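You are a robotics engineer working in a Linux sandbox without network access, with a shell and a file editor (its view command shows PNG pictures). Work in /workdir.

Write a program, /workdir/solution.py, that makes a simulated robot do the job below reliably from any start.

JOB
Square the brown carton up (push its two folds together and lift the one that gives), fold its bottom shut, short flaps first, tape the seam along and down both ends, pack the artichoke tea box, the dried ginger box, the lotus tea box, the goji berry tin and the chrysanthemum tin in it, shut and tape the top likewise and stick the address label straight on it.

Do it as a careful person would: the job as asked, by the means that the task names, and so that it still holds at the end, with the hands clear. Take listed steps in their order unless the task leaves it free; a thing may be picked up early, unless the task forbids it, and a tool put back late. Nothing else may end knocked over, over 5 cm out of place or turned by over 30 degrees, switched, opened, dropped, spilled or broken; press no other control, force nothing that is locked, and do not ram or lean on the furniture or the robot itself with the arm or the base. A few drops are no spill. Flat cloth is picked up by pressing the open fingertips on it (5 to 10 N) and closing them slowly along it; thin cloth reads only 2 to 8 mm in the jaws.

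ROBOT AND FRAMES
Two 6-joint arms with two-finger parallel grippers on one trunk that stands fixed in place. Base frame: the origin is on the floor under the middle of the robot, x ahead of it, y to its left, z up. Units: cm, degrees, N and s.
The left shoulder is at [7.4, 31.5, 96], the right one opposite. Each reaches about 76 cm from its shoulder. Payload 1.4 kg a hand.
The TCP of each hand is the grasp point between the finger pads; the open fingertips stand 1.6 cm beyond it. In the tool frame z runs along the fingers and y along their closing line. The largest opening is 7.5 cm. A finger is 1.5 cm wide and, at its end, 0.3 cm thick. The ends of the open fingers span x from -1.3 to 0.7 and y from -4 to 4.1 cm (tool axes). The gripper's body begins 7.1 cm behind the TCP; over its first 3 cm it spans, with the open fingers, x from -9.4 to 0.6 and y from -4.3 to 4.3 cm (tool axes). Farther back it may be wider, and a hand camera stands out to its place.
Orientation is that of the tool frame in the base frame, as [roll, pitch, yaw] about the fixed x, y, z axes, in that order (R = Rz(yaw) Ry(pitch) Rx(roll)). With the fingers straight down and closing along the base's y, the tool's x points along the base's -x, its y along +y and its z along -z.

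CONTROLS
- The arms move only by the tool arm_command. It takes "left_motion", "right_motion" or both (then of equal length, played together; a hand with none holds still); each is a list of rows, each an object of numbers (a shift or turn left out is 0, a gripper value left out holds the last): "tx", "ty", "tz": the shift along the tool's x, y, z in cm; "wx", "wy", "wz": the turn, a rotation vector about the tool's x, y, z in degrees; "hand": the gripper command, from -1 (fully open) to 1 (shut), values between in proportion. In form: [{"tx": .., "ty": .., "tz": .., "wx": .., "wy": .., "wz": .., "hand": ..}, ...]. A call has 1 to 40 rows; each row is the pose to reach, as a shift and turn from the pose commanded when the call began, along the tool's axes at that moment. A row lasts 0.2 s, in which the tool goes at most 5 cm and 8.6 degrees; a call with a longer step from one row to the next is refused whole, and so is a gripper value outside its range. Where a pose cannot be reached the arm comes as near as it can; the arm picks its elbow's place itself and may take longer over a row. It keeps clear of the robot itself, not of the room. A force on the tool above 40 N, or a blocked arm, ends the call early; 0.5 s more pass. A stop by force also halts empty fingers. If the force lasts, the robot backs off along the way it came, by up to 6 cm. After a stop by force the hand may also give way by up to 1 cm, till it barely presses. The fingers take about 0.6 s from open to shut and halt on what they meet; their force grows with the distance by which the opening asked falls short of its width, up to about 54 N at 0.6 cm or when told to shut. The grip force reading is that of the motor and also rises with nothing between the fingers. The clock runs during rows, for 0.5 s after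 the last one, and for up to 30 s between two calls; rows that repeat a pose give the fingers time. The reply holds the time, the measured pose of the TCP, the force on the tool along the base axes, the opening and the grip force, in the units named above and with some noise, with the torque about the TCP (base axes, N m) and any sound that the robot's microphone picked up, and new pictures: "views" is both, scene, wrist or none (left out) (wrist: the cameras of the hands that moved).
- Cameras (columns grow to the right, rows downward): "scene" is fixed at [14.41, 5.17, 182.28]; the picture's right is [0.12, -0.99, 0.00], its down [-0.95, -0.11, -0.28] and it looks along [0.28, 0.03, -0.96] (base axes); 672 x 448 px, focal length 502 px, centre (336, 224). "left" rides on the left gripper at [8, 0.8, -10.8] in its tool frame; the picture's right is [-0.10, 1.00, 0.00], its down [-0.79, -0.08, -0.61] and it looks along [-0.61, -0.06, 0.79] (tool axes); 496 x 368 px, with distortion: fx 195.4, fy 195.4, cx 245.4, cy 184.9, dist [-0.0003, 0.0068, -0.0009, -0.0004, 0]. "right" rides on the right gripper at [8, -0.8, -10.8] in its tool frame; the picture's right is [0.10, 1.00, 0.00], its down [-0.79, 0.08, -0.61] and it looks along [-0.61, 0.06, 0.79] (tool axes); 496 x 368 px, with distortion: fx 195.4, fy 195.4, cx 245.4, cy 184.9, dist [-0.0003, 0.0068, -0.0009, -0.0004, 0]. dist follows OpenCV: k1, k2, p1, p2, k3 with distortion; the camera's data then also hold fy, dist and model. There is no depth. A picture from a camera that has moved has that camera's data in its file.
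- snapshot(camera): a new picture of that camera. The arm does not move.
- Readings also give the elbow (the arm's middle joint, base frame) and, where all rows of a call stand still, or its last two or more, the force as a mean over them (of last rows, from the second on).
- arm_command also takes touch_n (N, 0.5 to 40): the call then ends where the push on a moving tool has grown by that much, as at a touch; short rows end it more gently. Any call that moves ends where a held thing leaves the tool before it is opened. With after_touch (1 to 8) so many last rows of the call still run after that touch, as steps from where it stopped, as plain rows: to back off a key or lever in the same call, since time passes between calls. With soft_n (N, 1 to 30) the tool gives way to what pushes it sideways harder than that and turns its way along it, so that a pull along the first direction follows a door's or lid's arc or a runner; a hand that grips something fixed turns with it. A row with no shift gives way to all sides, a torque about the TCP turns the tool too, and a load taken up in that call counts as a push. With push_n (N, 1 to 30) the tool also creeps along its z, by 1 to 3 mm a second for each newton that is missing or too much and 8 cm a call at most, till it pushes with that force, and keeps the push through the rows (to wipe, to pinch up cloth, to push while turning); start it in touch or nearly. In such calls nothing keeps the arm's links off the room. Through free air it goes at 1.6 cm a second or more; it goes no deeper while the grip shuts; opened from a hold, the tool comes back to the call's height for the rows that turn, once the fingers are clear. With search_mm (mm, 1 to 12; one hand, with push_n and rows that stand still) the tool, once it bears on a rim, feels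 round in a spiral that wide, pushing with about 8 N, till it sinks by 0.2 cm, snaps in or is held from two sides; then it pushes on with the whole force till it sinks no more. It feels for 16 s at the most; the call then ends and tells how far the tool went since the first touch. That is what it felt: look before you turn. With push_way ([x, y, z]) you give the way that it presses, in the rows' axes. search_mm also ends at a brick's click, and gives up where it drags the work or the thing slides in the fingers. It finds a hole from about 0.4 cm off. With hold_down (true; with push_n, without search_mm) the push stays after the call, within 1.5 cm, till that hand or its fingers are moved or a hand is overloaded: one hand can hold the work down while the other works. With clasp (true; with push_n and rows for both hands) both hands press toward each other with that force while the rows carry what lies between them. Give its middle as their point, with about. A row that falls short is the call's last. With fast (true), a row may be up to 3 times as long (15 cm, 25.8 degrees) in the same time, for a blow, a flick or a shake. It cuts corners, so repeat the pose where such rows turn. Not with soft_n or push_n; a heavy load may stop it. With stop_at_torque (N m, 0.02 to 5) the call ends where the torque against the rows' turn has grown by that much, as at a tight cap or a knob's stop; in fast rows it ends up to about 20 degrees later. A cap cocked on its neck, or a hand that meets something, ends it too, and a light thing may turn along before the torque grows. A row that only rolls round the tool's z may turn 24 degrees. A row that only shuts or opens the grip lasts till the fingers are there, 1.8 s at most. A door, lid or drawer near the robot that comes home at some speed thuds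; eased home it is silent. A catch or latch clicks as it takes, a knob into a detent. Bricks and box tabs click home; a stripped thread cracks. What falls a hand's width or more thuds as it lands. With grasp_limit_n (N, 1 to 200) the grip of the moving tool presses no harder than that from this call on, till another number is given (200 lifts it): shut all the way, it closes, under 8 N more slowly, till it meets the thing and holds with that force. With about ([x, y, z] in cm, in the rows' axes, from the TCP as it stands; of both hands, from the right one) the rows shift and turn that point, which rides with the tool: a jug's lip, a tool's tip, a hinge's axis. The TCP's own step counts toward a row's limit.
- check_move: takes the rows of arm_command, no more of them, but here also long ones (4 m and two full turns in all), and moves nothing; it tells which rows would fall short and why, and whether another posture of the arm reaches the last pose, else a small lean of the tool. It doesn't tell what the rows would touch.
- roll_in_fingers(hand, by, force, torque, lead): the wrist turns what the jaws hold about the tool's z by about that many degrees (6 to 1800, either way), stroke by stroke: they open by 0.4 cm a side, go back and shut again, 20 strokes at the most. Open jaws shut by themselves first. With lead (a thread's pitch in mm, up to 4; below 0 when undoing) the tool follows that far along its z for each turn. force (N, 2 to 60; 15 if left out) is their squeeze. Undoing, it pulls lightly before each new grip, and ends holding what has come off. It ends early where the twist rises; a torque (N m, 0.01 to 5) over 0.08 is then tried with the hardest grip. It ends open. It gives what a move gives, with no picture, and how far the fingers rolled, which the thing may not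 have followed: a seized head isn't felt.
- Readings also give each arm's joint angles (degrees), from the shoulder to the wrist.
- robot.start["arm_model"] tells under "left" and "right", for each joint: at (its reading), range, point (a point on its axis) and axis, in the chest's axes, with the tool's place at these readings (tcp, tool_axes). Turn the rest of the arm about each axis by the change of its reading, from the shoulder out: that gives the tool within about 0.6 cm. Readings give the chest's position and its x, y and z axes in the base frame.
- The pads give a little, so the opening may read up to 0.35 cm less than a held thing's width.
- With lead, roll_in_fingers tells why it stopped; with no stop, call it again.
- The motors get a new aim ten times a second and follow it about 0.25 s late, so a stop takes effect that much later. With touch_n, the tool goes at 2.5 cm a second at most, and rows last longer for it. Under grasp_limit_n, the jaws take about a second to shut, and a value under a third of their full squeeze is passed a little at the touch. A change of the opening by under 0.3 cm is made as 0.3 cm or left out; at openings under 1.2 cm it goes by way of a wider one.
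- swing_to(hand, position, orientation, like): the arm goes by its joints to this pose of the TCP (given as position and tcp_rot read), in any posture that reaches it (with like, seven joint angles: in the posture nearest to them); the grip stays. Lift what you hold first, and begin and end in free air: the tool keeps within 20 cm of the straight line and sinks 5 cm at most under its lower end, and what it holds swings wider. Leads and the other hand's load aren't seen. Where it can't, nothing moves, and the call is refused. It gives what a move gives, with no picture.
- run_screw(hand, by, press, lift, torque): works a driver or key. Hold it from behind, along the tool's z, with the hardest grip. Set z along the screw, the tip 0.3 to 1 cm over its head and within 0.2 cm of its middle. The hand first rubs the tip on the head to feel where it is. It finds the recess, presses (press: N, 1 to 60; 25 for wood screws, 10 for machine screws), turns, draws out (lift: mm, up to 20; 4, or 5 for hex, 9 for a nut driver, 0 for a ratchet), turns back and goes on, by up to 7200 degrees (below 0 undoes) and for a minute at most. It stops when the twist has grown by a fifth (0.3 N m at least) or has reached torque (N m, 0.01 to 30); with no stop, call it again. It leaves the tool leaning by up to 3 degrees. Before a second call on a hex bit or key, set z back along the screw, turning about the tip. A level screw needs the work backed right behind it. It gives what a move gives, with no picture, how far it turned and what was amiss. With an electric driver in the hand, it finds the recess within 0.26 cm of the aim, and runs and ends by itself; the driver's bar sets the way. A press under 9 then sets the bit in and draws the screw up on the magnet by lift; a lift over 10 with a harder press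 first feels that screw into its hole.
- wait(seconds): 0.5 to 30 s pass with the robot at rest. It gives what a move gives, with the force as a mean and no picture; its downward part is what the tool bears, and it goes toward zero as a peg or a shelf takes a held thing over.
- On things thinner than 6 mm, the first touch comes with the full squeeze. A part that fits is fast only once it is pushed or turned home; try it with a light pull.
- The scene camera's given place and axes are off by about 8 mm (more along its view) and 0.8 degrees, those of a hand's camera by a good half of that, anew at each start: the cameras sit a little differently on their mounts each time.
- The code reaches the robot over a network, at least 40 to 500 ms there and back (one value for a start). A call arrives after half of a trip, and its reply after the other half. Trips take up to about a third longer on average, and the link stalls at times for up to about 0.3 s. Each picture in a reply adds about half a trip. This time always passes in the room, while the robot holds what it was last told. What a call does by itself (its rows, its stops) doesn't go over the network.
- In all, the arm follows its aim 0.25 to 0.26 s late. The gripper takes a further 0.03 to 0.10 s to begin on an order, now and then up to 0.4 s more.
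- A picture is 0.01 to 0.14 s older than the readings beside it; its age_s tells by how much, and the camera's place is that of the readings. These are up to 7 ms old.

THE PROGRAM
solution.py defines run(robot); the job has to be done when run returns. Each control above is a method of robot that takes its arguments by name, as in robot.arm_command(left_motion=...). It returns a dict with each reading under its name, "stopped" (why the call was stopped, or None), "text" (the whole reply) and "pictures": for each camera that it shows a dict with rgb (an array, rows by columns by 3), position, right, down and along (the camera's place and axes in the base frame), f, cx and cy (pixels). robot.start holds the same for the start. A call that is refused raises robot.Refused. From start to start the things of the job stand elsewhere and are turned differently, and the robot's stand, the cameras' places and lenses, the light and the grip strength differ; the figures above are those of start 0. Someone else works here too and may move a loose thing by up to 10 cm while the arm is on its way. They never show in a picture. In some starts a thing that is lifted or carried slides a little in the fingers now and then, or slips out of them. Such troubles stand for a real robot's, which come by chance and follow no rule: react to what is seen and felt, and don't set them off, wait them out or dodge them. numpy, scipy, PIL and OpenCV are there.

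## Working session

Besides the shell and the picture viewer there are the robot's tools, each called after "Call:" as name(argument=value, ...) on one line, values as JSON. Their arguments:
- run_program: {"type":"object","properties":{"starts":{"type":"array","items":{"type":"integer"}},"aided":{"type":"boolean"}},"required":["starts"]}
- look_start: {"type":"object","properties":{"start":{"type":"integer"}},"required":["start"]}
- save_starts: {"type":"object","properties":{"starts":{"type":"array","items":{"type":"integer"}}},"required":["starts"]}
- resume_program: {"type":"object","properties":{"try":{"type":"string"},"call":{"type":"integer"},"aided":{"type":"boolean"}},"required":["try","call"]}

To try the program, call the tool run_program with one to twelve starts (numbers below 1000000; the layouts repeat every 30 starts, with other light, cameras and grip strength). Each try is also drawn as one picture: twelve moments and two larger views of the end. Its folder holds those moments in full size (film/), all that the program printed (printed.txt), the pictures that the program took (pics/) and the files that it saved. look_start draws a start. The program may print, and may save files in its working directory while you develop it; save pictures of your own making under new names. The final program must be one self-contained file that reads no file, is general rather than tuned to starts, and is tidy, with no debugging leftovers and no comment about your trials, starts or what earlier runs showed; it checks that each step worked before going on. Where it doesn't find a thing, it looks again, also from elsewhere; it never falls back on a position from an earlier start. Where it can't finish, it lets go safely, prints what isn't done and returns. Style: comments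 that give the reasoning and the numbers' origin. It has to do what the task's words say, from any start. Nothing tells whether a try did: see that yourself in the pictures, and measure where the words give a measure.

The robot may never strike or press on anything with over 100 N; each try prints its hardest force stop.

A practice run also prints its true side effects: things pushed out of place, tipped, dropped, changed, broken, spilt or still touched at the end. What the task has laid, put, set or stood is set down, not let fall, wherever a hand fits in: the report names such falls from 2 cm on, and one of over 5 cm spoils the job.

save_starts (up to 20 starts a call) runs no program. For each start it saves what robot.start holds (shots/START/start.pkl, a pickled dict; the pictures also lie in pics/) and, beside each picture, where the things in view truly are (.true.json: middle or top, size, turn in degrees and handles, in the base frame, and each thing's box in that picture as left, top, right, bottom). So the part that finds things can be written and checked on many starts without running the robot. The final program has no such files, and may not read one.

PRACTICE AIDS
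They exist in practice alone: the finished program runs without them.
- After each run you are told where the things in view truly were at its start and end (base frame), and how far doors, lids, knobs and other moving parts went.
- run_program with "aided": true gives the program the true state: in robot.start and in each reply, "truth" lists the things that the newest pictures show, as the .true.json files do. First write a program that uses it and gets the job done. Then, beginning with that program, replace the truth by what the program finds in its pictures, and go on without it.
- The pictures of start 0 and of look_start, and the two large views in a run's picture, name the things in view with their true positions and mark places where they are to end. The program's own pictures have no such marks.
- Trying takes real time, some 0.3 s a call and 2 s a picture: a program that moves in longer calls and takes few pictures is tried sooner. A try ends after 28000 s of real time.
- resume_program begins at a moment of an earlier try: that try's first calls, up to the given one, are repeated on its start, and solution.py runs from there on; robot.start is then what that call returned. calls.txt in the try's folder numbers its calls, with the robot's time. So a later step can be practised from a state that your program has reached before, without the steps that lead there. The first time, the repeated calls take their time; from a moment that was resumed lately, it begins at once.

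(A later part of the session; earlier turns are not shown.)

```bash
cd /workdir; sed -n 520,800p src/g_job.py; cat src/z_dev.py
```

```text
            film(self)  #D
            arms.move(left=[rim @ holding_short(2), rim @ holding_short(7)], speed=12)
            self.turn_down('near', force)
        else:
            self.approach(dict(left=0, right=BOTH), left=self.carton.rim @ holding_near(12), right=self.carton.rim @ pressing('near', self.flap('near')) + 5 * Z)
            rim = self.carton.rim
        force = self.press_home('near', force)
        arms.move(left=[rim @ holding_near(5), rim @ holding_near(1.5)], opening=dict(left=0), speed=12)
        arms.try_move(left=[rim @ holding_near(), rim @ holding_near(0, force + 1)], speed=5)
        far = self.flap('far')
        arms.move(right=[rim @ pressing('near'), rim @ pressing('near') + 9 * Z,
                         rim @ (rolling('far', far, 5) if far < 36 else pressing('far', far) + 4 * Z)], opening=dict(right=4 if far < 36 else BOTH), speed=12)
        self.carton.set_flaps(90, 'left', 'right', 'near')
        self.see(scan=['near'])
        if self.flap('near') < 72:
            raise Trouble('the near flap has come up again')
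        if far < 36:
            self.pinch('right', 'far')
            self.turn_down('far', force)
        self.press_home('far', force)
        arms.try_move(left=[rim @ holding_near(), rim @ holding_near(8)], right=self.carton.rim @ pressing('far', 90, 11), speed=8)
        self.carton.set_flaps(90, *OUT)
        self.see(scan=['near', 'far'])
        if min(self.flap('near'), self.flap('far')) < 72:
            raise Trouble('the long flaps are not held down')
        self.carton.set_flaps(90, *OUT)
        self.flaps_held = True

    def turn_down(self, wall, force):
        """The hand cannot turn all the way with a pinched flap. From 60 degrees on a push no longer shoves
        the carton, so there it opens and turns back, which brings the inner finger out from under the flap."""
        self.roll('right', wall, 60, 0.8 * force)
        for angle, hand, opening in ((60, 32, 1.8), (66, 0, BOTH)):
            self.arms.try_move(right=self.carton.rim @ rolling(wall, angle, 0, -force * flap_normal(wall, angle), hand, opening), opening=dict(right=opening))
        self.carton.set_flaps(66, wall)
        film(self); show(self, 'unrolled')  #D

    def press_home(self, wall, force):
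        """Gives the force that it took."""
        start = self.flap(wall)
        way = [(angle, np.interp(angle, (46, 66), (0.3, 1))) for angle in np.linspace(start, 90, 4)]
        for _ in range(3):
            self.arms.try_move(right=[self.carton.rim @ pressing(wall, angle, share * force) for angle, share in way], speed=6)
            lag, way = self.lag('right', Z), way[-1:]
            show(self, wall + '90', '%.1f' % force)  #D
            if lag < 0.4:
                break
            force = min(force + 0.8 + 1.3 * lag, 11)
        if abs(lag) > 1.2:  # it jams, or the finger has slipped off
            raise Trouble('the %s flap does not go down' % wall)
        return force

    # ------------------------------------------------------------ taping

    def take_gun(self):
        arms = self.arms
        grasp = self.reach_for('tape gun', 'left', 5, lambda: GUN_GRIP, 9 * Z)
        grasp = self.world.places['tape gun'] @ grasp
        arms.move(left=[grasp + 4 * Z, grasp], speed=8)
        if abs(arms.grip('left', 0, grasp_limit_n=200) - GRIPPED['tape gun']) > 0.5:
            arms.grip('left', 5)
            raise Trouble('the tape gun is not between the fingers')
        self.hold('tape gun', 'left', GUN_GRIP, GUN_BALLS)
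        arms.load['left'] = GUN_WEIGHT * Z, GUN_GRIP.inv() @ GUN_BALANCE
        self.eyes.doubt('left arm', (0, 0.7, 0.7, 0.7, 0.3, 0.3))  # the load bends the arm beyond what the motors feel
        arms.move(left=grasp + 9 * Z, speed=10)

    def with_gun(self, y, z, lean, onward=0, down=0):
        """The left hand's pose for a place of the roller, however the gun sits in the fingers."""
        gun = self.world.places['tape gun']
        return self.carton.rim @ (gun_over(y, z, lean) @ gun.inv()).pushing((0, onward, -down), gun.p)

    def gun_aloft(self, y, z, lean):
        return self.carton.rim @ aloft(self.carton.rim.inv() @ self.with_gun(y, z, lean))

    def roller(self):
        return self.carton.rim.inv() @ self.eyes.place('tape gun').p

    def check_gun(self):
        self.check_held('tape gun')
        found = self.eyes.look_at_held('tape gun', *CAMERAS)
        show_look(self, 'tape gun')  #D
        far, round_ = (self.world.places['tape gun'] @ GUN_GRIP).gap(Pose())
        if not found or far > 3 or round_ > 15:
            raise Trouble('the tape gun has slid in the fingers')

    def tape(self):
        """A short piece holds the flaps, so that the right hand can get out of the way of the whole strip."""
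        if not self.flaps_held and not self.taped:
            self.fold_shut()
        if self.flaps_held or not self.check_tape():
            self.take_gun()
            if self.flaps_held:
                self.tack()
            self.lay_strip()
            self.put_back('tape gun')
            if not self.check_tape():
                raise Trouble('the tape does not cover the seam and both ends')

    def check_flaps(self):
        """The long flaps come up together, and the pictures may show it of only one."""
        self.taped = min(self.flap('near'), self.flap('far')) > 72
        self.carton.set_flaps(90, *OUT)
        if not self.taped:
            raise Trouble('the tape does not hold the flaps')

    def too_low(self):
        """By how much the roller is lower than the joints tell; for when it bears on the top."""
        show(self, 'roller', f1(self.roller()))  #D
        return vec(0, np.clip(self.roller()[2] - TOP, -1, 2), 0, 0, 0)

    def tack(self):
        arms, gun = self.arms, self.with_gun
        self.approach(left=self.gun_aloft(2, TOP + 4, 15))
        self.check_gun()
        arms.try_move(left=[gun(2, TOP + 3, 15), gun(2, TOP + 0.2, 15), gun(2, TOP + 0.5, 15, 0, 5)], speed=(8, 4, 4), rest=2)
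        top = TOP + self.too_low()[1]
        arms.try_move(left=[gun(9, top, 18, 1, 5), gun(9.4, top + 1, 18), gun(9.4, top + 13, 20), self.gun_aloft(9.4, TOP + 4, 20)],
                      speed=(4, 4, 8, 14))  # the tape tears on the blade once 12 cm hang free
        arms.move(right=[self.carton.rim @ pressing('far') + up * Z for up in (0, 5)], speed=5)
        self.flaps_held = False
        self.see(scan=['near', 'far'])
        self.check_flaps()

    def lay_strip(self):
        """Each call ends with the roller on the top, which then bears the gun."""
        arms, gun = self.arms, self.with_gun
        self.approach(dict(right=0), left=self.gun_aloft(-3, TOP + 4, 5), right=self.carton.rim @ bracing(4))
        self.check_gun()
        rim = self.carton.rim
        arms.move(right=[rim @ bracing(1), rim @ bracing(-0.3), rim @ bracing(force=10)], speed=5)
        arms.move(left=[gun(*station) for station in TAPE_RIGHT], speed=(16, 14, 3, 4, 4, 5, 6, 5))
        film(self)  #D
        shift = self.too_low()
        self.check_held('tape gun')
        arms.move(left=[gun(*(station + shift)) for station in TAPE_TOP], speed=5, spin=25)
        show(self, 'top', f1(self.roller()))  #D
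        self.check_held('tape gun')
        arms.try_move(left=[gun(*(station + shift)) for station in TAPE_LEFT] + [gun(END + 3, 7, 45), self.gun_aloft(END - 2, TOP + 4, 25)],
                      speed=(6, 6, 4, 4, 8, 16, 16))
        show(self, 'taped')  #D
        arms.move(right=[rim @ bracing(), rim @ bracing(5)], speed=8)

    def check_tape(self):
        """Each hand looks at its end wall, and the scene camera at the top."""
        rim = self.carton.rim
        ends = {s: (rim @ (OUT[s] * (LONG / 2 + CARD) - 2 * Z), rim.R @ OUT[s]) for s in SIDES}
        self.approach(SHUT, ['near', 'far'], **{s: self.viewpoint(s, *ends[s]) for s in SIDES})
        self.check_flaps()
        rim = self.carton.rim
        parts = [([(x, y, CARD / 2) for x in (-0.8, 0.8) for y in range(-10, 11, 2)], Z)]
        parts += [([OUT[s] * (LONG / 2 + CARD) + [x, 0, -z] for x in (-0.6, 0.6) for z in (1, 2, 3)], OUT[s]) for s in SIDES]
        likes = [self.eyes.shows('orange', rim @ np.array(points, float), rim.R @ normal) for points, normal in parts]
        note('tape', *[''.join('?' if v != v else '%d' % min(9, v * 10) for v in like) for like in likes])  #D
        return all((like < 0.3).mean() < 0.15 for like in likes)

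    # ------------------------------------------------------------ packing

    def pack(self):
        """The nearest first, as the hand reaches over its place for the others."""
        shoulder, places = self.arms.chain['left'].points[0], self.world.places
        self.taped = False
        while len(self.packed) < len(GOODS):
            name = min((name for name in GOODS if name not in self.packed), key=lambda name: norm(places[name].p - shoulder))
            self.put_in(name, SLOTS['box' if GOODS[name] is BOX else 'tin'][sum(GOODS[other] is GOODS[name] for other in self.packed)])
            self.packed.append(name)
            del self.world.places[name]  # from here on it is hidden

    def grasp_for(self, name, pitch):
        """Across a box or a tin, from the easiest side. Out of reach, the hand comes a little
        askew, which the box follows as the fingers shut, and if need be it leans toward it."""
        pose, size = self.world.places[name], GOODS[name]
        yaws = np.add.outer((0, 180), (-20, -10, 0, 10, 20)).ravel() if size is BOX else range(0, 360, 15)
        ways = np.array([(yaw, lean) for yaw in yaws for lean in range(-30, 31, 5)])
        grasps = [Pose(GRIP_UP * Z, turn(yaw * Z) @ turn(lean * X) @ tool(0, pitch)) for yaw, lean in ways]
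        poses = [pose @ grasp + up * Z for grasp in grasps for up in (0, 7)]
        blocks = self.world.room(without=[name]) + list(self.carton.plates().values())
        eases = self.arms.ease('left', poses, blocks, hand_balls(size[1] + 1.6)).reshape(-1, 2).min(1)
        pick = int(np.argmax(np.minimum(eases, 1.5) - 0.04 * abs(ways[:, 1]) - 0.015 * abs(wrap(ways[:, 0], 180)) * (size is BOX)))
        note('grasp', name, ways[pick], 'ease %.1f' % eases[pick])  #D
        return grasps[pick]

    def in_carton(self, name):
        x, y, z = self.carton.rim.inv() @ self.world.places[name].p
        return abs(x) < WIDE / 2 and abs(y) < LONG / 2 and z < 0

    def put_in(self, name, slot):
        arms, world = self.arms, self.world
        arms.travel(right=REST['right'])
        grip = self.reach_for(name, 'left', 7.2, lambda: self.grasp_for(name, slot[2]), 7 * Z)
        grasp = world.places[name] @ grip
        arms.move(left=[grasp + 3.5 * Z, grasp], speed=7, rest=1)
        width = arms.grip('left', 0, grasp_limit_n=12)
        if not 3.6 < width < 6.2:
            arms.grip('left', 7.2, grasp_limit_n=200)
            raise Trouble('the %s is not between the fingers' % name)
        show(self, 'grip', name)  #D
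        self.hold(name, 'left', grip, beads(*np.outer((-1, 1), X) * (GOODS[name][0] - GRIPPED[name]) / 2, 2.9, 2))
        arms.move(left=grasp + 7 * Z, speed=10)
        self.approach(left=self.carton.rim @ packing(slot, OVER_FLAPS))
        self.check_held(name)
        rim = self.carton.rim
        arms.try_move(left=[rim @ packing(slot, up) for up in (OVER_FLAPS - 1, 11, 5)], speed=10)
        film(self); show(self, 'in', name)  #D
        arms.try_move(left=rim @ packing(slot, -0.4), speed=5, rest=1)
        show(self, 'set', name)  #D
        self.release(name, rim @ Pose([slot[0], slot[1], FLOOR + BOX[2] / 2], turn(90 * Z)))
        arms.grip('left', max(arms.width('left'), GRIPPED[name]) + 0.8, grasp_limit_n=200)
        arms.try_move(left=[rim @ packing(slot, up) for up in (5, 11, OVER_FLAPS)], speed=12)
        self.eyes.look_at(name, 'scene', 'left', within=5); show_look(self, name); show(self, 'out', name)  #D

    # ------------------------------------------------------------ the label

    def grip_for_label(self):
        blocks = self.world.room(without=['address label', 'label feeder']) + list(self.carton.plates().values())
        poses = [self.world.places['address label'] @ (grip + shift) for grip in LABEL_GRIPS for shift in (0 * X, -4 * X, 8 * Z - 4 * X)]
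        eases = self.arms.ease('right', poses, blocks, hand_balls(3)).reshape(-1, 3).min(1)
        note('grasp label', int(np.argmax(np.minimum(eases, 1.5))), 'ease %.1f' % eases.max())  #D
        return LABEL_GRIPS[int(np.argmax(np.minimum(eases, 1.5)))]

    def take_label(self):
        arms = self.arms
        arms.travel(left=REST['left'])
        grip = self.reach_for('address label', 'right', 3.5, self.grip_for_label, -4.5 * X)
        label = self.world.places['address label']
        arms.move(right=[label @ (grip - 3 * X), label @ grip], speed=5)
        arms.grip('right', 0)
        film(self); show(self, 'label', 'address label')  #D
        arms.try_move(right=[label @ (grip + shift) for shift in ((-0.5, 0, 1.5), (-2, 0, 5), (-4, 0, 9))], speed=5)
        self.hold('address label', 'right', grip, np.vstack([beads((-4, y, 0), (4.5, y, 0), 2, 3) for y in (-2, 2)]))
        film(self, 'scene', 'right'); show(self, 'peeled', 'address label')  #D

    def stick_label(self):
        """The label clings to the lower finger, so the left hand holds it down while that one draws out."""
        arms, name = self.arms, 'address label'
        if name not in self.world.holder:
            self.take_label()
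        grip = self.grips[name]
        self.approach(dict(left=0), left=self.carton.rim @ smoothing(9, 0, 7), right=self.carton.rim @ labelling(grip, 10))
        margins = self.homes[name] @ np.array([(x, y, 0) for x in (0, 2, 4) for y in (-3, 0, 3)])
        note('feeder', self.eyes.shows('white', margins, Z).round(1))  #D
        if (self.eyes.shows('white', margins, Z) > 0.5).sum() > 3:
            self.release(name, self.homes[name])
            raise Trouble('the label is still on the feeder')
        rim = self.carton.rim
        show(self, 'over', name)  #D
        for up in (4, 2):  #D
            arms.try_move(right=rim @ labelling(grip, up), speed=5); show(self, 'down', name)  #D
        arms.try_move(right=[rim @ labelling(grip, up) for up in (2, 1, 0)], speed=5)
        film(self, 'scene', 'left'); show(self, 'down', name)  #D
        arms.try_move(left=[rim @ smoothing(3, 0, 3), rim @ smoothing(3, 0), rim @ smoothing(3, 0, 0, 6)], speed=6, rest=2)
        show(self, 'held', name)  #D
        arms.try_move(right=rim @ labelling(grip, 0.5), opening=dict(right=1.2), rest=2)
        arms.try_move(right=[rim @ Pose(shift) @ labelling(grip, 0.5) for shift in ((0, -3, 0.2), (0, -6, 1.5), (0, -8, 6))], speed=4)
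        self.release(name, rim @ LABEL_PLACE)
        arms.try_move(left=[rim @ smoothing(3, 0), rim @ smoothing(3, 0, 4)], speed=8)
        film(self, 'scene', 'left', 'right'); show(self, 'free', name)  #D

    def smooth_label(self):
        """From the middle outward."""
        arms, name = self.arms, 'address label'
        self.approach(SHUT, left=self.carton.rim @ smoothing(3, 0, 5), right=REST['right'])
        rim = self.carton.rim
        for across, first, last in ((0, 3, -5), (2.4, 0, 5), (2.4, 0, -5), (-2.4, 0, 5), (-2.4, 0, -5)):
            arms.move(left=[rim @ smoothing(first, across, 1.5), rim @ smoothing(first, across), rim @ smoothing(first, across, 0, 5),
                            rim @ smoothing(last, across, 0, 5), rim @ smoothing(last, across, 1.5)], speed=6)
        show(self, 'smoothed', name)  #D
        arms.move(left=rim @ smoothing(0, 0, 8))
        self.approach(**REST)
        self.world.places[name] = self.carton.rim @ LABEL_PLACE
        found = self.eyes.look_at(name, *CAMERAS, within=5)
        show_look(self, name)  #D
        off, crooked = (self.carton.rim @ LABEL_PLACE).gap(self.world.places[name])
        note('label off %.1f crooked %.1f' % (off, crooked), found)  #D
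        if not found or off > 3 or crooked > 8:
            raise Trouble('the label does not lie straight on the carton')


def pack_state(job):
    a, w, e = job.arms, job.world, job.eyes
    def plain(v):
        if isinstance(v, Pose): return ('Pose', v.p, v.R, v.push)
        if isinstance(v, Carton): return ('Carton', {k: plain(x) for k, x in vars(v).items()})
        if isinstance(v, dict): return {k: plain(x) for k, x in v.items()}
        if isinstance(v, list): return [plain(x) for x in v]
        return v
    d = dict(T=DEV['T'], model={k: DEV['start'][k] for k in ('arm_model', 'chest position')},
             arms={k: getattr(a, k) for k in ('aim', 'goal', 'fault', 'adrift', 'load', 'held', 'read', 'reply')}, world=vars(w),
             eyes={k: getattr(e, k) for k in ('casts', 'mount', 'skew', 'slots', 'cov', 'postures')},
             job={k: v for k, v in vars(job).items() if k not in ('arms', 'world', 'eyes')})
    d['arms']['reply'] = {k: v for k, v in a.reply.items() if k not in ('pictures', 'truth')}
    return dict(n=DEV['n'], blob=base64.b64encode(zlib.compress(pickle.dumps(plain(d)))).decode())
def open_state(s):
    def rich(v):
        if isinstance(v, tuple) and v and isinstance(v[0], str) and v[0] == 'Pose': p = Pose(v[1], v[2]); p.push = v[3]; return p
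        if isinstance(v, tuple) and v and isinstance(v[0], str) and v[0] == 'Carton': c = Carton(None); vars(c).update(rich(v[1])); return c
        if isinstance(v, dict): return {k: rich(x) for k, x in v.items()}
        if isinstance(v, list): return [rich(x) for x in v]
        return v
    return dict(rich(pickle.loads(zlib.decompress(base64.b64decode(s['blob'])))), n=s['n'])
class Resumed:
    def __init__(s, robot, d): s._r = robot; s.start = dict(d['arms']['reply'], **d['model'])
    def __getattr__(s, k): return getattr(s._r, k)
def resumed_job(robot, d):
    robot = Resumed(robot, d); init = Eyes.__init__
    Eyes.__init__ = lambda s, robot, arms, world: vars(s).update(robot=robot, arms=arms, world=world, views=[], seen={}, left_out=set())
    job = Job(robot); Eyes.__init__ = init
    for k in ('arms', 'world', 'eyes'): vars(getattr(job, k)).update(d[k])
    vars(job).update(d['job']); DEV.update(n=d['n'], T=d['T'], start=robot.start)
    return job
def run(robot):
    R = min(RESUME, key=lambda r: abs(r['clock'] - robot.start['clock']) + norm(vec(*r['right']) - robot.start['right_position'])) if robot.start['clock'] > 1 else None
    if R: job = resumed_job(robot, open_state(R['state'])); note('resumed', R['run'], 'clock %.1f, was %.1f' % (robot.start['clock'], R['clock']))
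    else: DEV['start'] = robot.start; job = Job(robot)
    if fake(robot): robot.job = job
    t0 = time.process_time()
    try:
        for k, (name, step) in enumerate(job.steps()):
            if R and k < R['step']: continue
            if k >= globals().get('STOP', 99): break
            job.arms.wait(0.5); r = job.arms.reply
            dump(step=k, name=name, clock=r['clock'], right=r['right_position'], state=pack_state(job))
            note('== %d %s: call %d, clock %.0f, cpu %.1f' % (k, name, DEV['n'], r['clock'], time.process_time() - t0)); job.attempt(step)
        job.arms.wait(0.5); r = job.arms.reply
        dump(step=k if k >= globals().get('STOP', 99) else k + 1, name='end', clock=r['clock'], right=r['right_position'], state=pack_state(job))
        note('== end: call %d, clock %.0f, cpu %.1f' % (DEV['n'], job.arms.reply['clock'], time.process_time() - t0))
    except Trouble as e:
        note('GAVE UP', e, 'clock %.0f' % job.arms.reply['clock'])
        if fake(robot): raise
    except Exception:
        import traceback; note(traceback.format_exc()[-1500:])
        if fake(robot): raise
```

```bash
cd /workdir; cat src/f_poses.py src/c_move.py
```

```text
# ---------------------------------------------------------------- how the hands stand for each piece of work
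# Each pose is given in the axes of what is worked on. The leans are those that keep the joints
# off their ends and the hand's body and camera off the flaps.

def tips(point, R, force=(0, 0, 0), at=None):
    return tip_at(vec(*point), R).pushing(force, at)


def dragging(floor, side, up=0):
    """A fingertip on the flat carton, near each end of its upper layer. Far out the hand has to
    point ahead; near the robot its camera would then meet the base plate."""
    pitch = np.interp(floor.p[0], [35, 45], [0, 15])
    if side == 'left':
        return floor @ tips((2.5, 7, 0.85 + up), tool(0, pitch, -15))
    return floor @ tips((2.5, -19, 1.2 + up), tool(20, pitch, 15))


LEFT_FOLD, RIGHT_FOLD = vec(0, 11.26, 0.15), vec(0, -26.8, 0.4)  # fingertips against the flat carton's folds
SPACER = 1.45  # with this opening and the outer finger on the table, the inner one meets the right fold halfway up


def at_left_fold(point, push=0, down=0):
    return tips(point, tool(0, 8, -21), (0, -push, -down))


def at_right_fold(point, shear=FLAT, push=0, down=0, pitch=12):
    """The right fold swings about the far end of its wall."""
    return tips(point + WIDE * vec(0, cos(FLAT) - cos(shear), sin(shear) - sin(FLAT)), tool(0, pitch, 24), (0, push, -down))


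def lifting(tilt, flap, along=4.5, hand=None, reach=0):
    """The right hand on the flap of the lying carton's upper wall, seen from the edge that the
    carton stands up about. The flap points at the robot (0) or up (90)."""
    hand = flap if hand is None else hand
    point = turn(tilt * Y) @ vec(-reach, 0, WIDE + 1.5 * CARD) + along * vec(-cos(flap), 0, sin(flap))
    return tips(point, frame(vec(cos(hand), 0, -sin(hand)) * cos(30) + Y * sin(30), -vec(sin(hand), 0, cos(hand))))


def folding_short(side, angle, force=0, off=0):
    """A shut hand pushing a short flap (rim axes). Deeper in, it pushes nearer the hinge."""
    lean = 21 - angle / 11
    R = turn(-lean * X) @ tool(0, 33) if side == 'left' else turn(lean * X) @ tool(90, 20)
    along = max(4.6, 5.8 - 0.65 * (angle / 90) ** 2)
    return tips(on_flap(side, angle, along, 0.5 + off), R, -force * flap_normal(side, angle))


def holding_short(up=0, force=0):
    """The open left hand leans so that one fingertip presses the right flap down and the flank
    of the other the left flap. That spans 9.8 cm, and the gap between the flaps is 7.2."""
    R = turn(-25 * X) @ tool(0, 32)
    return Pose(vec(3.2, -5, up - 0.4) - R @ vec(0, -4.05, 1.6), R).pushing(-force * Z)


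BOTH = 3.2  # the opening with which one hand holds both long flaps


def rolling(wall, angle, back=0, force=(0, 0, 0), hand=None, opening=CARD):
    """A hand that pinches a flap and turns with it, so that nothing shoves the carton: the left one for the
    short flaps, the right one from the end for the long flaps (low for the near one, to pass the end of the
    far one). If it turns less than the flap (hand), it is open and only its outer finger bears on the flap."""
    hand = angle if hand is None else hand
    if wall in ('near', 'far'):
        upright, along = tool(90, 66 if wall == 'near' else 55), -(8 + back / 2) * Y
    else:
        upright, along = tool(0, 33), (1 - back / 2) * X
    face = on_flap(wall, angle, 5.7 + back, CARD / 2 + 0.3 * sin(angle - hand))
    return tips(face - opening / 2 * flap_normal(wall, hand) + along, turn(hand * np.cross(OUT[wall], Z)) @ upright, force)


def pressing(wall, angle=90, force=0):
    return rolling(wall, angle, 0, -force * flap_normal(wall, angle), 0, BOTH)


def holding_near(up=0, force=0):
    return tips((-2.2, 3, 0.45 + up), tool(0, 50), -force * Z)


def bracing(up=0, force=0):
    """The shut right hand steadies the carton from the far side of the seam, spun so that its wedge points away from the gun."""
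    return tips((6.3, -3.5, 0.35 + up), tool(132, 63, 0, 50), -force * Z)


GUN_GRIP = Pose([-18.5, 3.1, -1], frame([sin(10), 0, -cos(10)], -Y))  # the left hand in the gun's axes


def gun_over(y, z, lean):
    """The gun with its roller over the seam (rim axes); it lays tape toward +y, and the handle leans that way."""
    along = -Z * cos(lean) - Y * sin(lean)
    return Pose([0, y, z], np.column_stack([along, np.cross(-X, along), -X]))


TOP, END = CARD / 2 + ROLLER_R, LONG / 2 + CARD + ROLLER_R  # the roller's middle on the top and on an end wall
TAIL = 5.3  # tape down each end, as on the instruction board
# The roller's way as (y, z, lean, push along y, push down). It rounds both corners a little wide, since a roller
# caught on a corner shoves the carton. It lays no tape with the handle leaning far back from the wall's normal.
TAPE_RIGHT = [(-END - 1.7, TOP + 3, -8, 0, 0), (-END - 1.7, 0.8 - TAIL, -8, 0, 0), (-END, 0.8 - TAIL, -8, 0, 0), (-END, 0.8 - TAIL, -8, 4, 0),
              (-END, -0.8, -8, 4, 0), (-END, TOP + 1.2, -5, 0, 0), (-LONG / 2 + 0.3, TOP + 1, 0, 0, 0), (-LONG / 2 + 0.6, TOP, 0, 0, 5)]
TAPE_TOP = [(-5, TOP, 10, 1, 5), (2, TOP, 15, 1, 5), (LONG / 2 - 0.7, TOP, 42, 1, 5)]
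LEAN = 76
TAPE_LEFT = [(END + 0.9, TOP, 54, 0, 0), (END + 0.9, -1, LEAN - 8, 0, 0), (END, -1.2, LEAN - 4, -4.5, 0), (END, 0.5 - TAIL, LEAN, -4.5, 1),
             (END + 2.5, 0.5 - TAIL, LEAN, 0, 0)]


def aloft(hand):
    """Held level, the gun bends the wrist by 8 degrees, and at the end of a call the robot may take
    that for a blocked arm. So in free air the hand dips (rim axes), which shortens the gun's lever by a third."""
    return Pose(hand.p - [6, 0, 3], turn(35 * Y) @ hand.R)


CLASPS = dict(left=(1, 38, 25, 45), right=(-1, 40, 60, 120))


def clasping(side, force=0, off=0):
    """A fingertip against an end wall, seen from the point midway between the hands. The rest
    of the hand stays beyond the wall's plane, so that the carton can turn past it."""
    sign, lean, swing, spin = CLASPS[side]
    back = vec(-cos(swing), 0, sin(swing))
    R = frame(-sign * Y * sin(lean) - back * cos(lean), np.cross(back, Y)) @ turn(spin * Z)
    return tips(sign * (LONG / 2 + CARD + 0.3 + off) * Y, R, -sign * force * Y)


# The clasp lies this far from the far wall and over the table: level with the carton's centre of
# gravity and 4.5 cm on this side of it, so that the lifted carton tips away by its own weight.
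CLASP_BACK, CLASP_UP = 12.4, 11.6


def laying_down(start, end):
    """The point between the hands while they lift the standing carton, tip it and let it down on its far wall."""
    first = start @ Pose([WIDE / 2 + CARD - CLASP_BACK, 0, CLASP_UP])
    foot = end @ Pose(-(HIGH / 2 + FLAP) * X)
    arc = [foot @ Pose(turn(tilt * Y) @ vec(-CLASP_BACK, 0, CLASP_UP) + up * Z, turn(hands * Y))
           for tilt, hands, up in ((35, 42, 2.4), (45, 44, 0.6), (55, 44, 0), (67, 44, 0), (79, 44, 0), (90, 44, 0))]
    middle = first.toward(arc[0], 0.4)
    return [first, first + 1.5 * Z, middle + (arc[0].p[2] - 1.5 - middle.p[2]) * Z] + arc


FLOOR = 1.5 * CARD - HIGH  # of the upright carton, below its rim
# Places in the carton as (x, y, pitch), in two rows. The hand is 20 cm long in a 22 cm opening,
# so it reaches the ends pitched, with its camera toward the middle.
SLOTS = {'box': [(3.5, 6, 35), (3.5, -6, 35), (-3.5, 6.4, 35)], 'tin': [(-3.5, -1, 0), (-3.5, -7.2, 37)]}
GRIP_UP = 0.8  # the TCP over the middle of a thing


OVER_FLAPS = HIGH + FLAP + 1


def packing(slot, up=0):
    """The hand comes down in the middle. Below, it leans so that its outer finger runs along the wall."""
    x, y, pitch = slot
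    share = np.interp(up, [5, 11], [1, 0])
    lean = share * 8 * np.sign(x) + np.interp(up, [11, OVER_FLAPS], [0, 14])
    return Pose([share * x, y, FLOOR + BOX[2] / 2 + GRIP_UP + 0.3 + up], turn(-lean * Y) @ tool(90 * np.sign(y), pitch))


# The right hand's ways to pinch the label, in the label's axes, the most level first. It overhangs the feeder's peel plate by 2.4 cm.
PINCHED = 1.5
LABEL_GRIPS = [tip_at(vec(PINCHED - LABEL[0] / 2, 0, 0.2), tool(yaw, pitch, 0, 90)) for pitch in (66, 58, 50) for yaw in (0, 12, -12, 24, -24)]
LABEL_PLACE = Pose([3.1, 0, CARD / 2], turn(90 * Z))  # beside the seam and along it (rim axes), as on the instruction board


def labelling(grip, up):
    """The hand that holds the label's near end so far over its place, while the far end lies there."""
    pitch = math.degrees(math.acos(-grip.R[2, 2]))
    free = LABEL[0] - PINCHED
    back = free - math.sqrt(free ** 2 - min(up, 4) ** 2)
    return LABEL_PLACE @ Pose([PINCHED - LABEL[0] / 2 + back, 0, 0.5 + up], turn((pitch - 64) * Y)) @ Pose((LABEL[0] / 2 - PINCHED) * X) @ grip


def smoothing(along, across, up=0, force=0):
    """The shut left hand on the label."""
    return tips(LABEL_PLACE @ vec(along, across, 0.3 + up), tool(0, 30, -12), -force * Z)


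# ---------------------------------------------------------------- moving the arms

STIFFNESS = vec(80, 80, 80, 10, 10, 10)  # N m per radian, from how far the tool gives under a known force
ROW_S = 0.2
CLEAR, APART = 3, 7  # gaps kept on the way: to things, and between the arms (the robot itself halts at 5)


class Trouble(Exception):
    """A step has not worked."""


def other(side):
    return 'right' if side == 'left' else 'left'


class Arms:
    """Moves the arms to poses in the base frame. The joints are soft, so the pose sent (the
    aim) lies beyond the pose wanted (the goal) by what the push and the load will bend them."""

    def __init__(self, robot, obstacles):
        self.robot, self.obstacles, self.reply = robot, obstacles, robot.start
        self.chain = {s: Chain(robot.start, s) for s in SIDES}
        self.fault = {s: np.zeros(6) for s in SIDES}  # what the joints' readings are off by; the cameras find it
        self.read = {s: self.reading(s) for s in SIDES}
        self.goal, self.aim = dict(self.read), dict(self.read)
        self.adrift = set()  # arms whose aim the robot has changed on its own
        self.load = dict.fromkeys(SIDES)  # a weight as an upward force, and its point in the tool frame
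        self.held = dict.fromkeys(SIDES, np.zeros((0, 4)))  # balls in the tool frame
        self.dice = np.random.default_rng(0)

    def call(self, control, **args):
        self.reply = getattr(self.robot, control)(**args)
        self.read = {s: self.reading(s) for s in SIDES}
        trace(self, control, self.reply)  #D
        return self.reply

    def reading(self, side):
        angles = self.reply[side + '_tcp_rot']
        return Pose(self.reply[side + '_position'], Rotation.from_euler('xyz', angles, degrees=True).as_matrix())

    def pose(self, side):
        """Where the tool truly is."""
        chain, q = self.chain[side], np.array(self.reply[side + '_joint angles'])[JOINTS]
        read, true = chain.poses([q, q + self.fault[side]])
        return true @ read.inv() @ self.read[side]

    def tip(self, side):
        return self.pose(side) @ TIP

    def width(self, side):
        return self.reply[side + '_width']

    def hand(self, side):
        return np.vstack([hand_balls(self.width(side)), self.held[side]])

    def balls(self, side, pose):
        return self.chain[side].body(self.chain[side].solve([pose]), self.hand(side))

    def aims(self, side, goals):
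        chain, aims = self.chain[side], []
        for goal, q in zip(goals, chain.solve(goals)):
            now, bend = chain.pose(q), -self.fault[side]
            for force, at in filter(None, (goal.push, self.load[side])):
                points, axes = chain.links(q)
                bend = bend + np.degrees(np.cross(axes, (now @ at - points) / 100) @ force / STIFFNESS)
            aims.append(chain.pose(q + bend) @ now.inv() @ goal)
        return aims

    def move(self, **args):
        if not self.try_move(**args):
            raise Trouble('an arm was held up')

    def try_move(self, speed=20, spin=40, opening=None, late=False, rest=0, **args):
        """Straight lines through the poses given as left= and right= (cm/s, for all or for each; degrees/s), then so
        many rows of rest. The fingers take their opening at once, or late. Tells whether the arms went all the way."""
        goals = {s: args.pop(s) for s in SIDES if s in args}
        goals = {s: [g] if isinstance(g, Pose) else g for s, g in goals.items()}
        ways = {s: self.aims(s, g) for s, g in goals.items()}
        rows = {s: [self.aim[s]] for s in ways}
        for k, pace in enumerate(np.broadcast_to(speed, max(map(len, ways.values())))):
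            legs = {s: (rows[s][-1], way[min(k, len(way) - 1)]) for s, way in ways.items()}
            far, round_ = np.max([a.gap(b) for a, b in legs.values()], axis=0)
            count = max(1, math.ceil(max(far / pace, round_ / spin) / ROW_S - 1e-6))
            for s, (a, b) in legs.items():
                rows[s] += [a.toward(b, (i + 1) / count) for i in range(count)]
        rows = {s: r[1:] + r[-1:] * rest for s, r in rows.items()}
        count = len(next(iter(rows.values())))
        for first in range(0, count, 40):
            part = {s: r[first:first + 40] for s, r in rows.items()}
            reply = self.call('arm_command', **{s + '_motion': [self.row(s, pose, None if late and k < count - 3 else opening)
                                                                for k, pose in enumerate(part[s], first)] for s in part}, **args)
            self.goal.update({s: goals[s][-1] for s in part})
            self.aim.update({s: part[s][-1] for s in part})
            if reply['stopped'] or 'out of reach' in reply['text']:
                for s in SIDES if reply['stopped'] else part:
                    self.lose_aim(s, part.get(s), reply)
                return False
        return True

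    def lose_aim(self, side, rows, reply):
        """After a stop the robot keeps both tools where they are; after a row out of reach, it aims about at that row."""
        short = re.search(r'out of reach[^\n]*?row (\d+)', reply['text'])
        self.goal[side] = self.pose(side)
        if short and not reply['stopped']:
            self.aim[side] = rows[min(max(int(short[1]) - 2, 0), len(rows) - 1)]
        else:
            self.aim[side], = self.aims(side, [self.goal[side]])
        self.adrift.add(side)

    def row(self, side, pose, opening):
        step = self.aim[side].inv() @ pose
        row = dict(zip(('tx', 'ty', 'tz', 'wx', 'wy', 'wz'), map(float, np.r_[step.p, turn_of(step.R)].round(4))))
        if opening and side in opening:
            row['hand'] = float(np.clip(1 - 2 * opening[side] / 7.5, -1, 1))
        return row

    def grip(self, side, opening, **args):
        self.try_move(**{side: self.goal[side]}, opening={side: opening}, rest=2, **args)
        return self.width(side)

    def wait(self, seconds):
        self.call('wait', seconds=seconds)

    def regain_aim(self, side):
        """Rows count from the robot's aim; swing_to sets that outright. Only in free air."""
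        aim, = self.aims(side, [self.goal[side]])
        self.adrift.discard(side)
        try:
            self.call('swing_to', hand=side, position=aim.p.tolist(),
                      orientation=Rotation.from_matrix(aim.R).as_euler('xyz', degrees=True).tolist(),
                      like=self.reply[side + '_joint angles'])
            self.aim[side] = aim
        except self.robot.Refused:
            self.aim[side], = self.aims(side, [self.pose(side)])

    def travel(self, opening=None, **goals):
        """Through free air to these poses, round whatever is in the way; both arms at once where they can.
        The fingers move only at the end, lest they shut on something in passing."""
        for _ in range(3):
            for side in sorted(self.adrift & set(goals)):
                self.regain_aim(side)
            blocks = self.obstacles()
            if len(goals) == 2 and self.together(goals, blocks, opening):
                return
            order = sorted(goals, key=lambda s: -gap_between(self.balls(s, goals[s]), self.balls(other(s), self.goal[other(s)]))[0])
            if all(self.follow({s: self.route(s, goals[s], blocks, self.balls(other(s), self.goal[other(s)]))}, opening) for s in order):
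                return
            for side in sorted(self.adrift & set(goals)):
                self.try_move(**{side: self.pose(side) + 2 * Z}, speed=8)
        raise Trouble('an arm cannot get where it has to go')

    def together(self, goals, blocks, opening):
        routes = {s: self.route(s, goals[s], blocks, None) for s in SIDES}
        count = max(rows[-1] for _, rows, _ in routes.values())
        left, right = (self.chain[s].body(resample(*routes[s][:2], count), self.hand(s)) for s in SIDES)
        gaps = gap_between(left, right)
        return gaps.min() > min(APART, gaps[0], gaps[-1]) - 0.5 and self.follow(routes, opening)

    def follow(self, routes, opening):
        count = max(rows[-1] for _, rows, _ in routes.values())
        ways = {s: self.chain[s].poses(resample(Q, rows, count))[1:-1] + [goal] for s, (Q, rows, goal) in routes.items()}
        return self.try_move(**ways, speed=24, spin=42, opening=opening, late=True)

    def route(self, side, goal, blocks, other_arm):
        """The way on which the joints turn evenly if that is free, else the best of many ways
        over two points in between. Gives postures, the rows it takes to get to each, and the goal."""
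        chain, start = self.chain[side], self.goal[side]
        ends = chain.solve([start, goal])
        best = np.linspace(*ends, 4)
        cost, = self.shortfall(side, best[None], blocks, other_arm)
        for spread in (6, 10, 14, 5, 3):
            if cost <= 0:
                break
            shifts = self.dice.normal(0, spread / 2, (40, 2, 3)) + [0, 0, 0.7 * spread]
            if spread > 5:
                bases = [start.toward(goal, share) for pair in self.dice.uniform(0, 0.35, (40, 2)) for share in (pair[0], 1 - pair[1])]
            else:
                bases, shifts = chain.poses(best[1:3]) * 40, shifts - [0, 0, 0.5 * spread]
            vias = chain.solve([base + shift for base, shift in zip(bases, shifts.reshape(-1, 3))])
            vias = np.clip(vias, chain.low + 4, chain.high - 4).reshape(40, 2, 6)
            ways = np.concatenate([np.tile(ends[0], (40, 1, 1)), vias, np.tile(ends[1], (40, 1, 1))], 1)
            costs = self.shortfall(side, ways, blocks, other_arm)
            pick = np.argmin(costs + 1e-4 * np.linalg.norm(np.diff(ways, axis=1), axis=2).sum(1))
            if costs[pick] < cost:
                best, cost = ways[pick], costs[pick]
        if cost > 0: note('route', side, 'short by %.1f' % cost)  #D
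        Q = np.vstack([np.linspace(a, b, 12, endpoint=False) for a, b in zip(best, best[1:])] + [ends[1:]])
        poses = chain.poses(Q)
        steps = [a.gap(b) for a, b in zip(poses, poses[1:])]
        return Q, np.cumsum([0] + [max(far / 4.2, round_ / 7.6, 1e-6) for far, round_ in steps]), goal

    def shortfall(self, side, ways, blocks, other_arm):
        """By how much each way comes too near to anything. Near its ends it may be as near as they are."""
        shares = np.linspace(0, 1, 9, endpoint=False)[:, None]
        Q = (ways[:, :-1, None] * (1 - shares) + ways[:, 1:, None] * shares).reshape(len(ways), -1, 6)
        Q = np.concatenate([Q, ways[:, -1:]], 1)
        balls = self.chain[side].body(Q.reshape(-1, 6), self.hand(side))[:, 4:]
        gaps = [block.gap(balls) - CLEAR for block in blocks]
        if other_arm is not None:
            gaps.append(gap_between(balls, other_arm) - APART)
        gaps = np.reshape(gaps, (-1, *Q.shape[:2]))
        places = balls[:, :, :3].mean(1).reshape(*Q.shape[:2], 3)
        wanted = np.minimum(0, np.minimum(*(gaps[..., k, None] + 0.1 * np.linalg.norm(places - places[:, k, None], axis=2) for k in (0, -1))))
        return np.maximum(wanted - 0.4 - gaps, 0).max((0, 2))

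    def ease(self, side, poses, blocks, hand):
        """How comfortable poses are: the gap to things in cm, or less if a joint is near its end (8 degrees count 1 cm)."""
        chain = self.chain[side]
        Q = chain.solve(poses)
        balls = chain.body(Q, hand)[:, 4:]
        return np.min([chain.margin(Q) / 8] + [block.gap(balls) for block in blocks], axis=0)


def resample(Q, rows, count):
    at = np.linspace(0, rows[-1], max(2, math.ceil(count) + 1))
    return np.column_stack([np.interp(at, rows, q) for q in Q.T])
```

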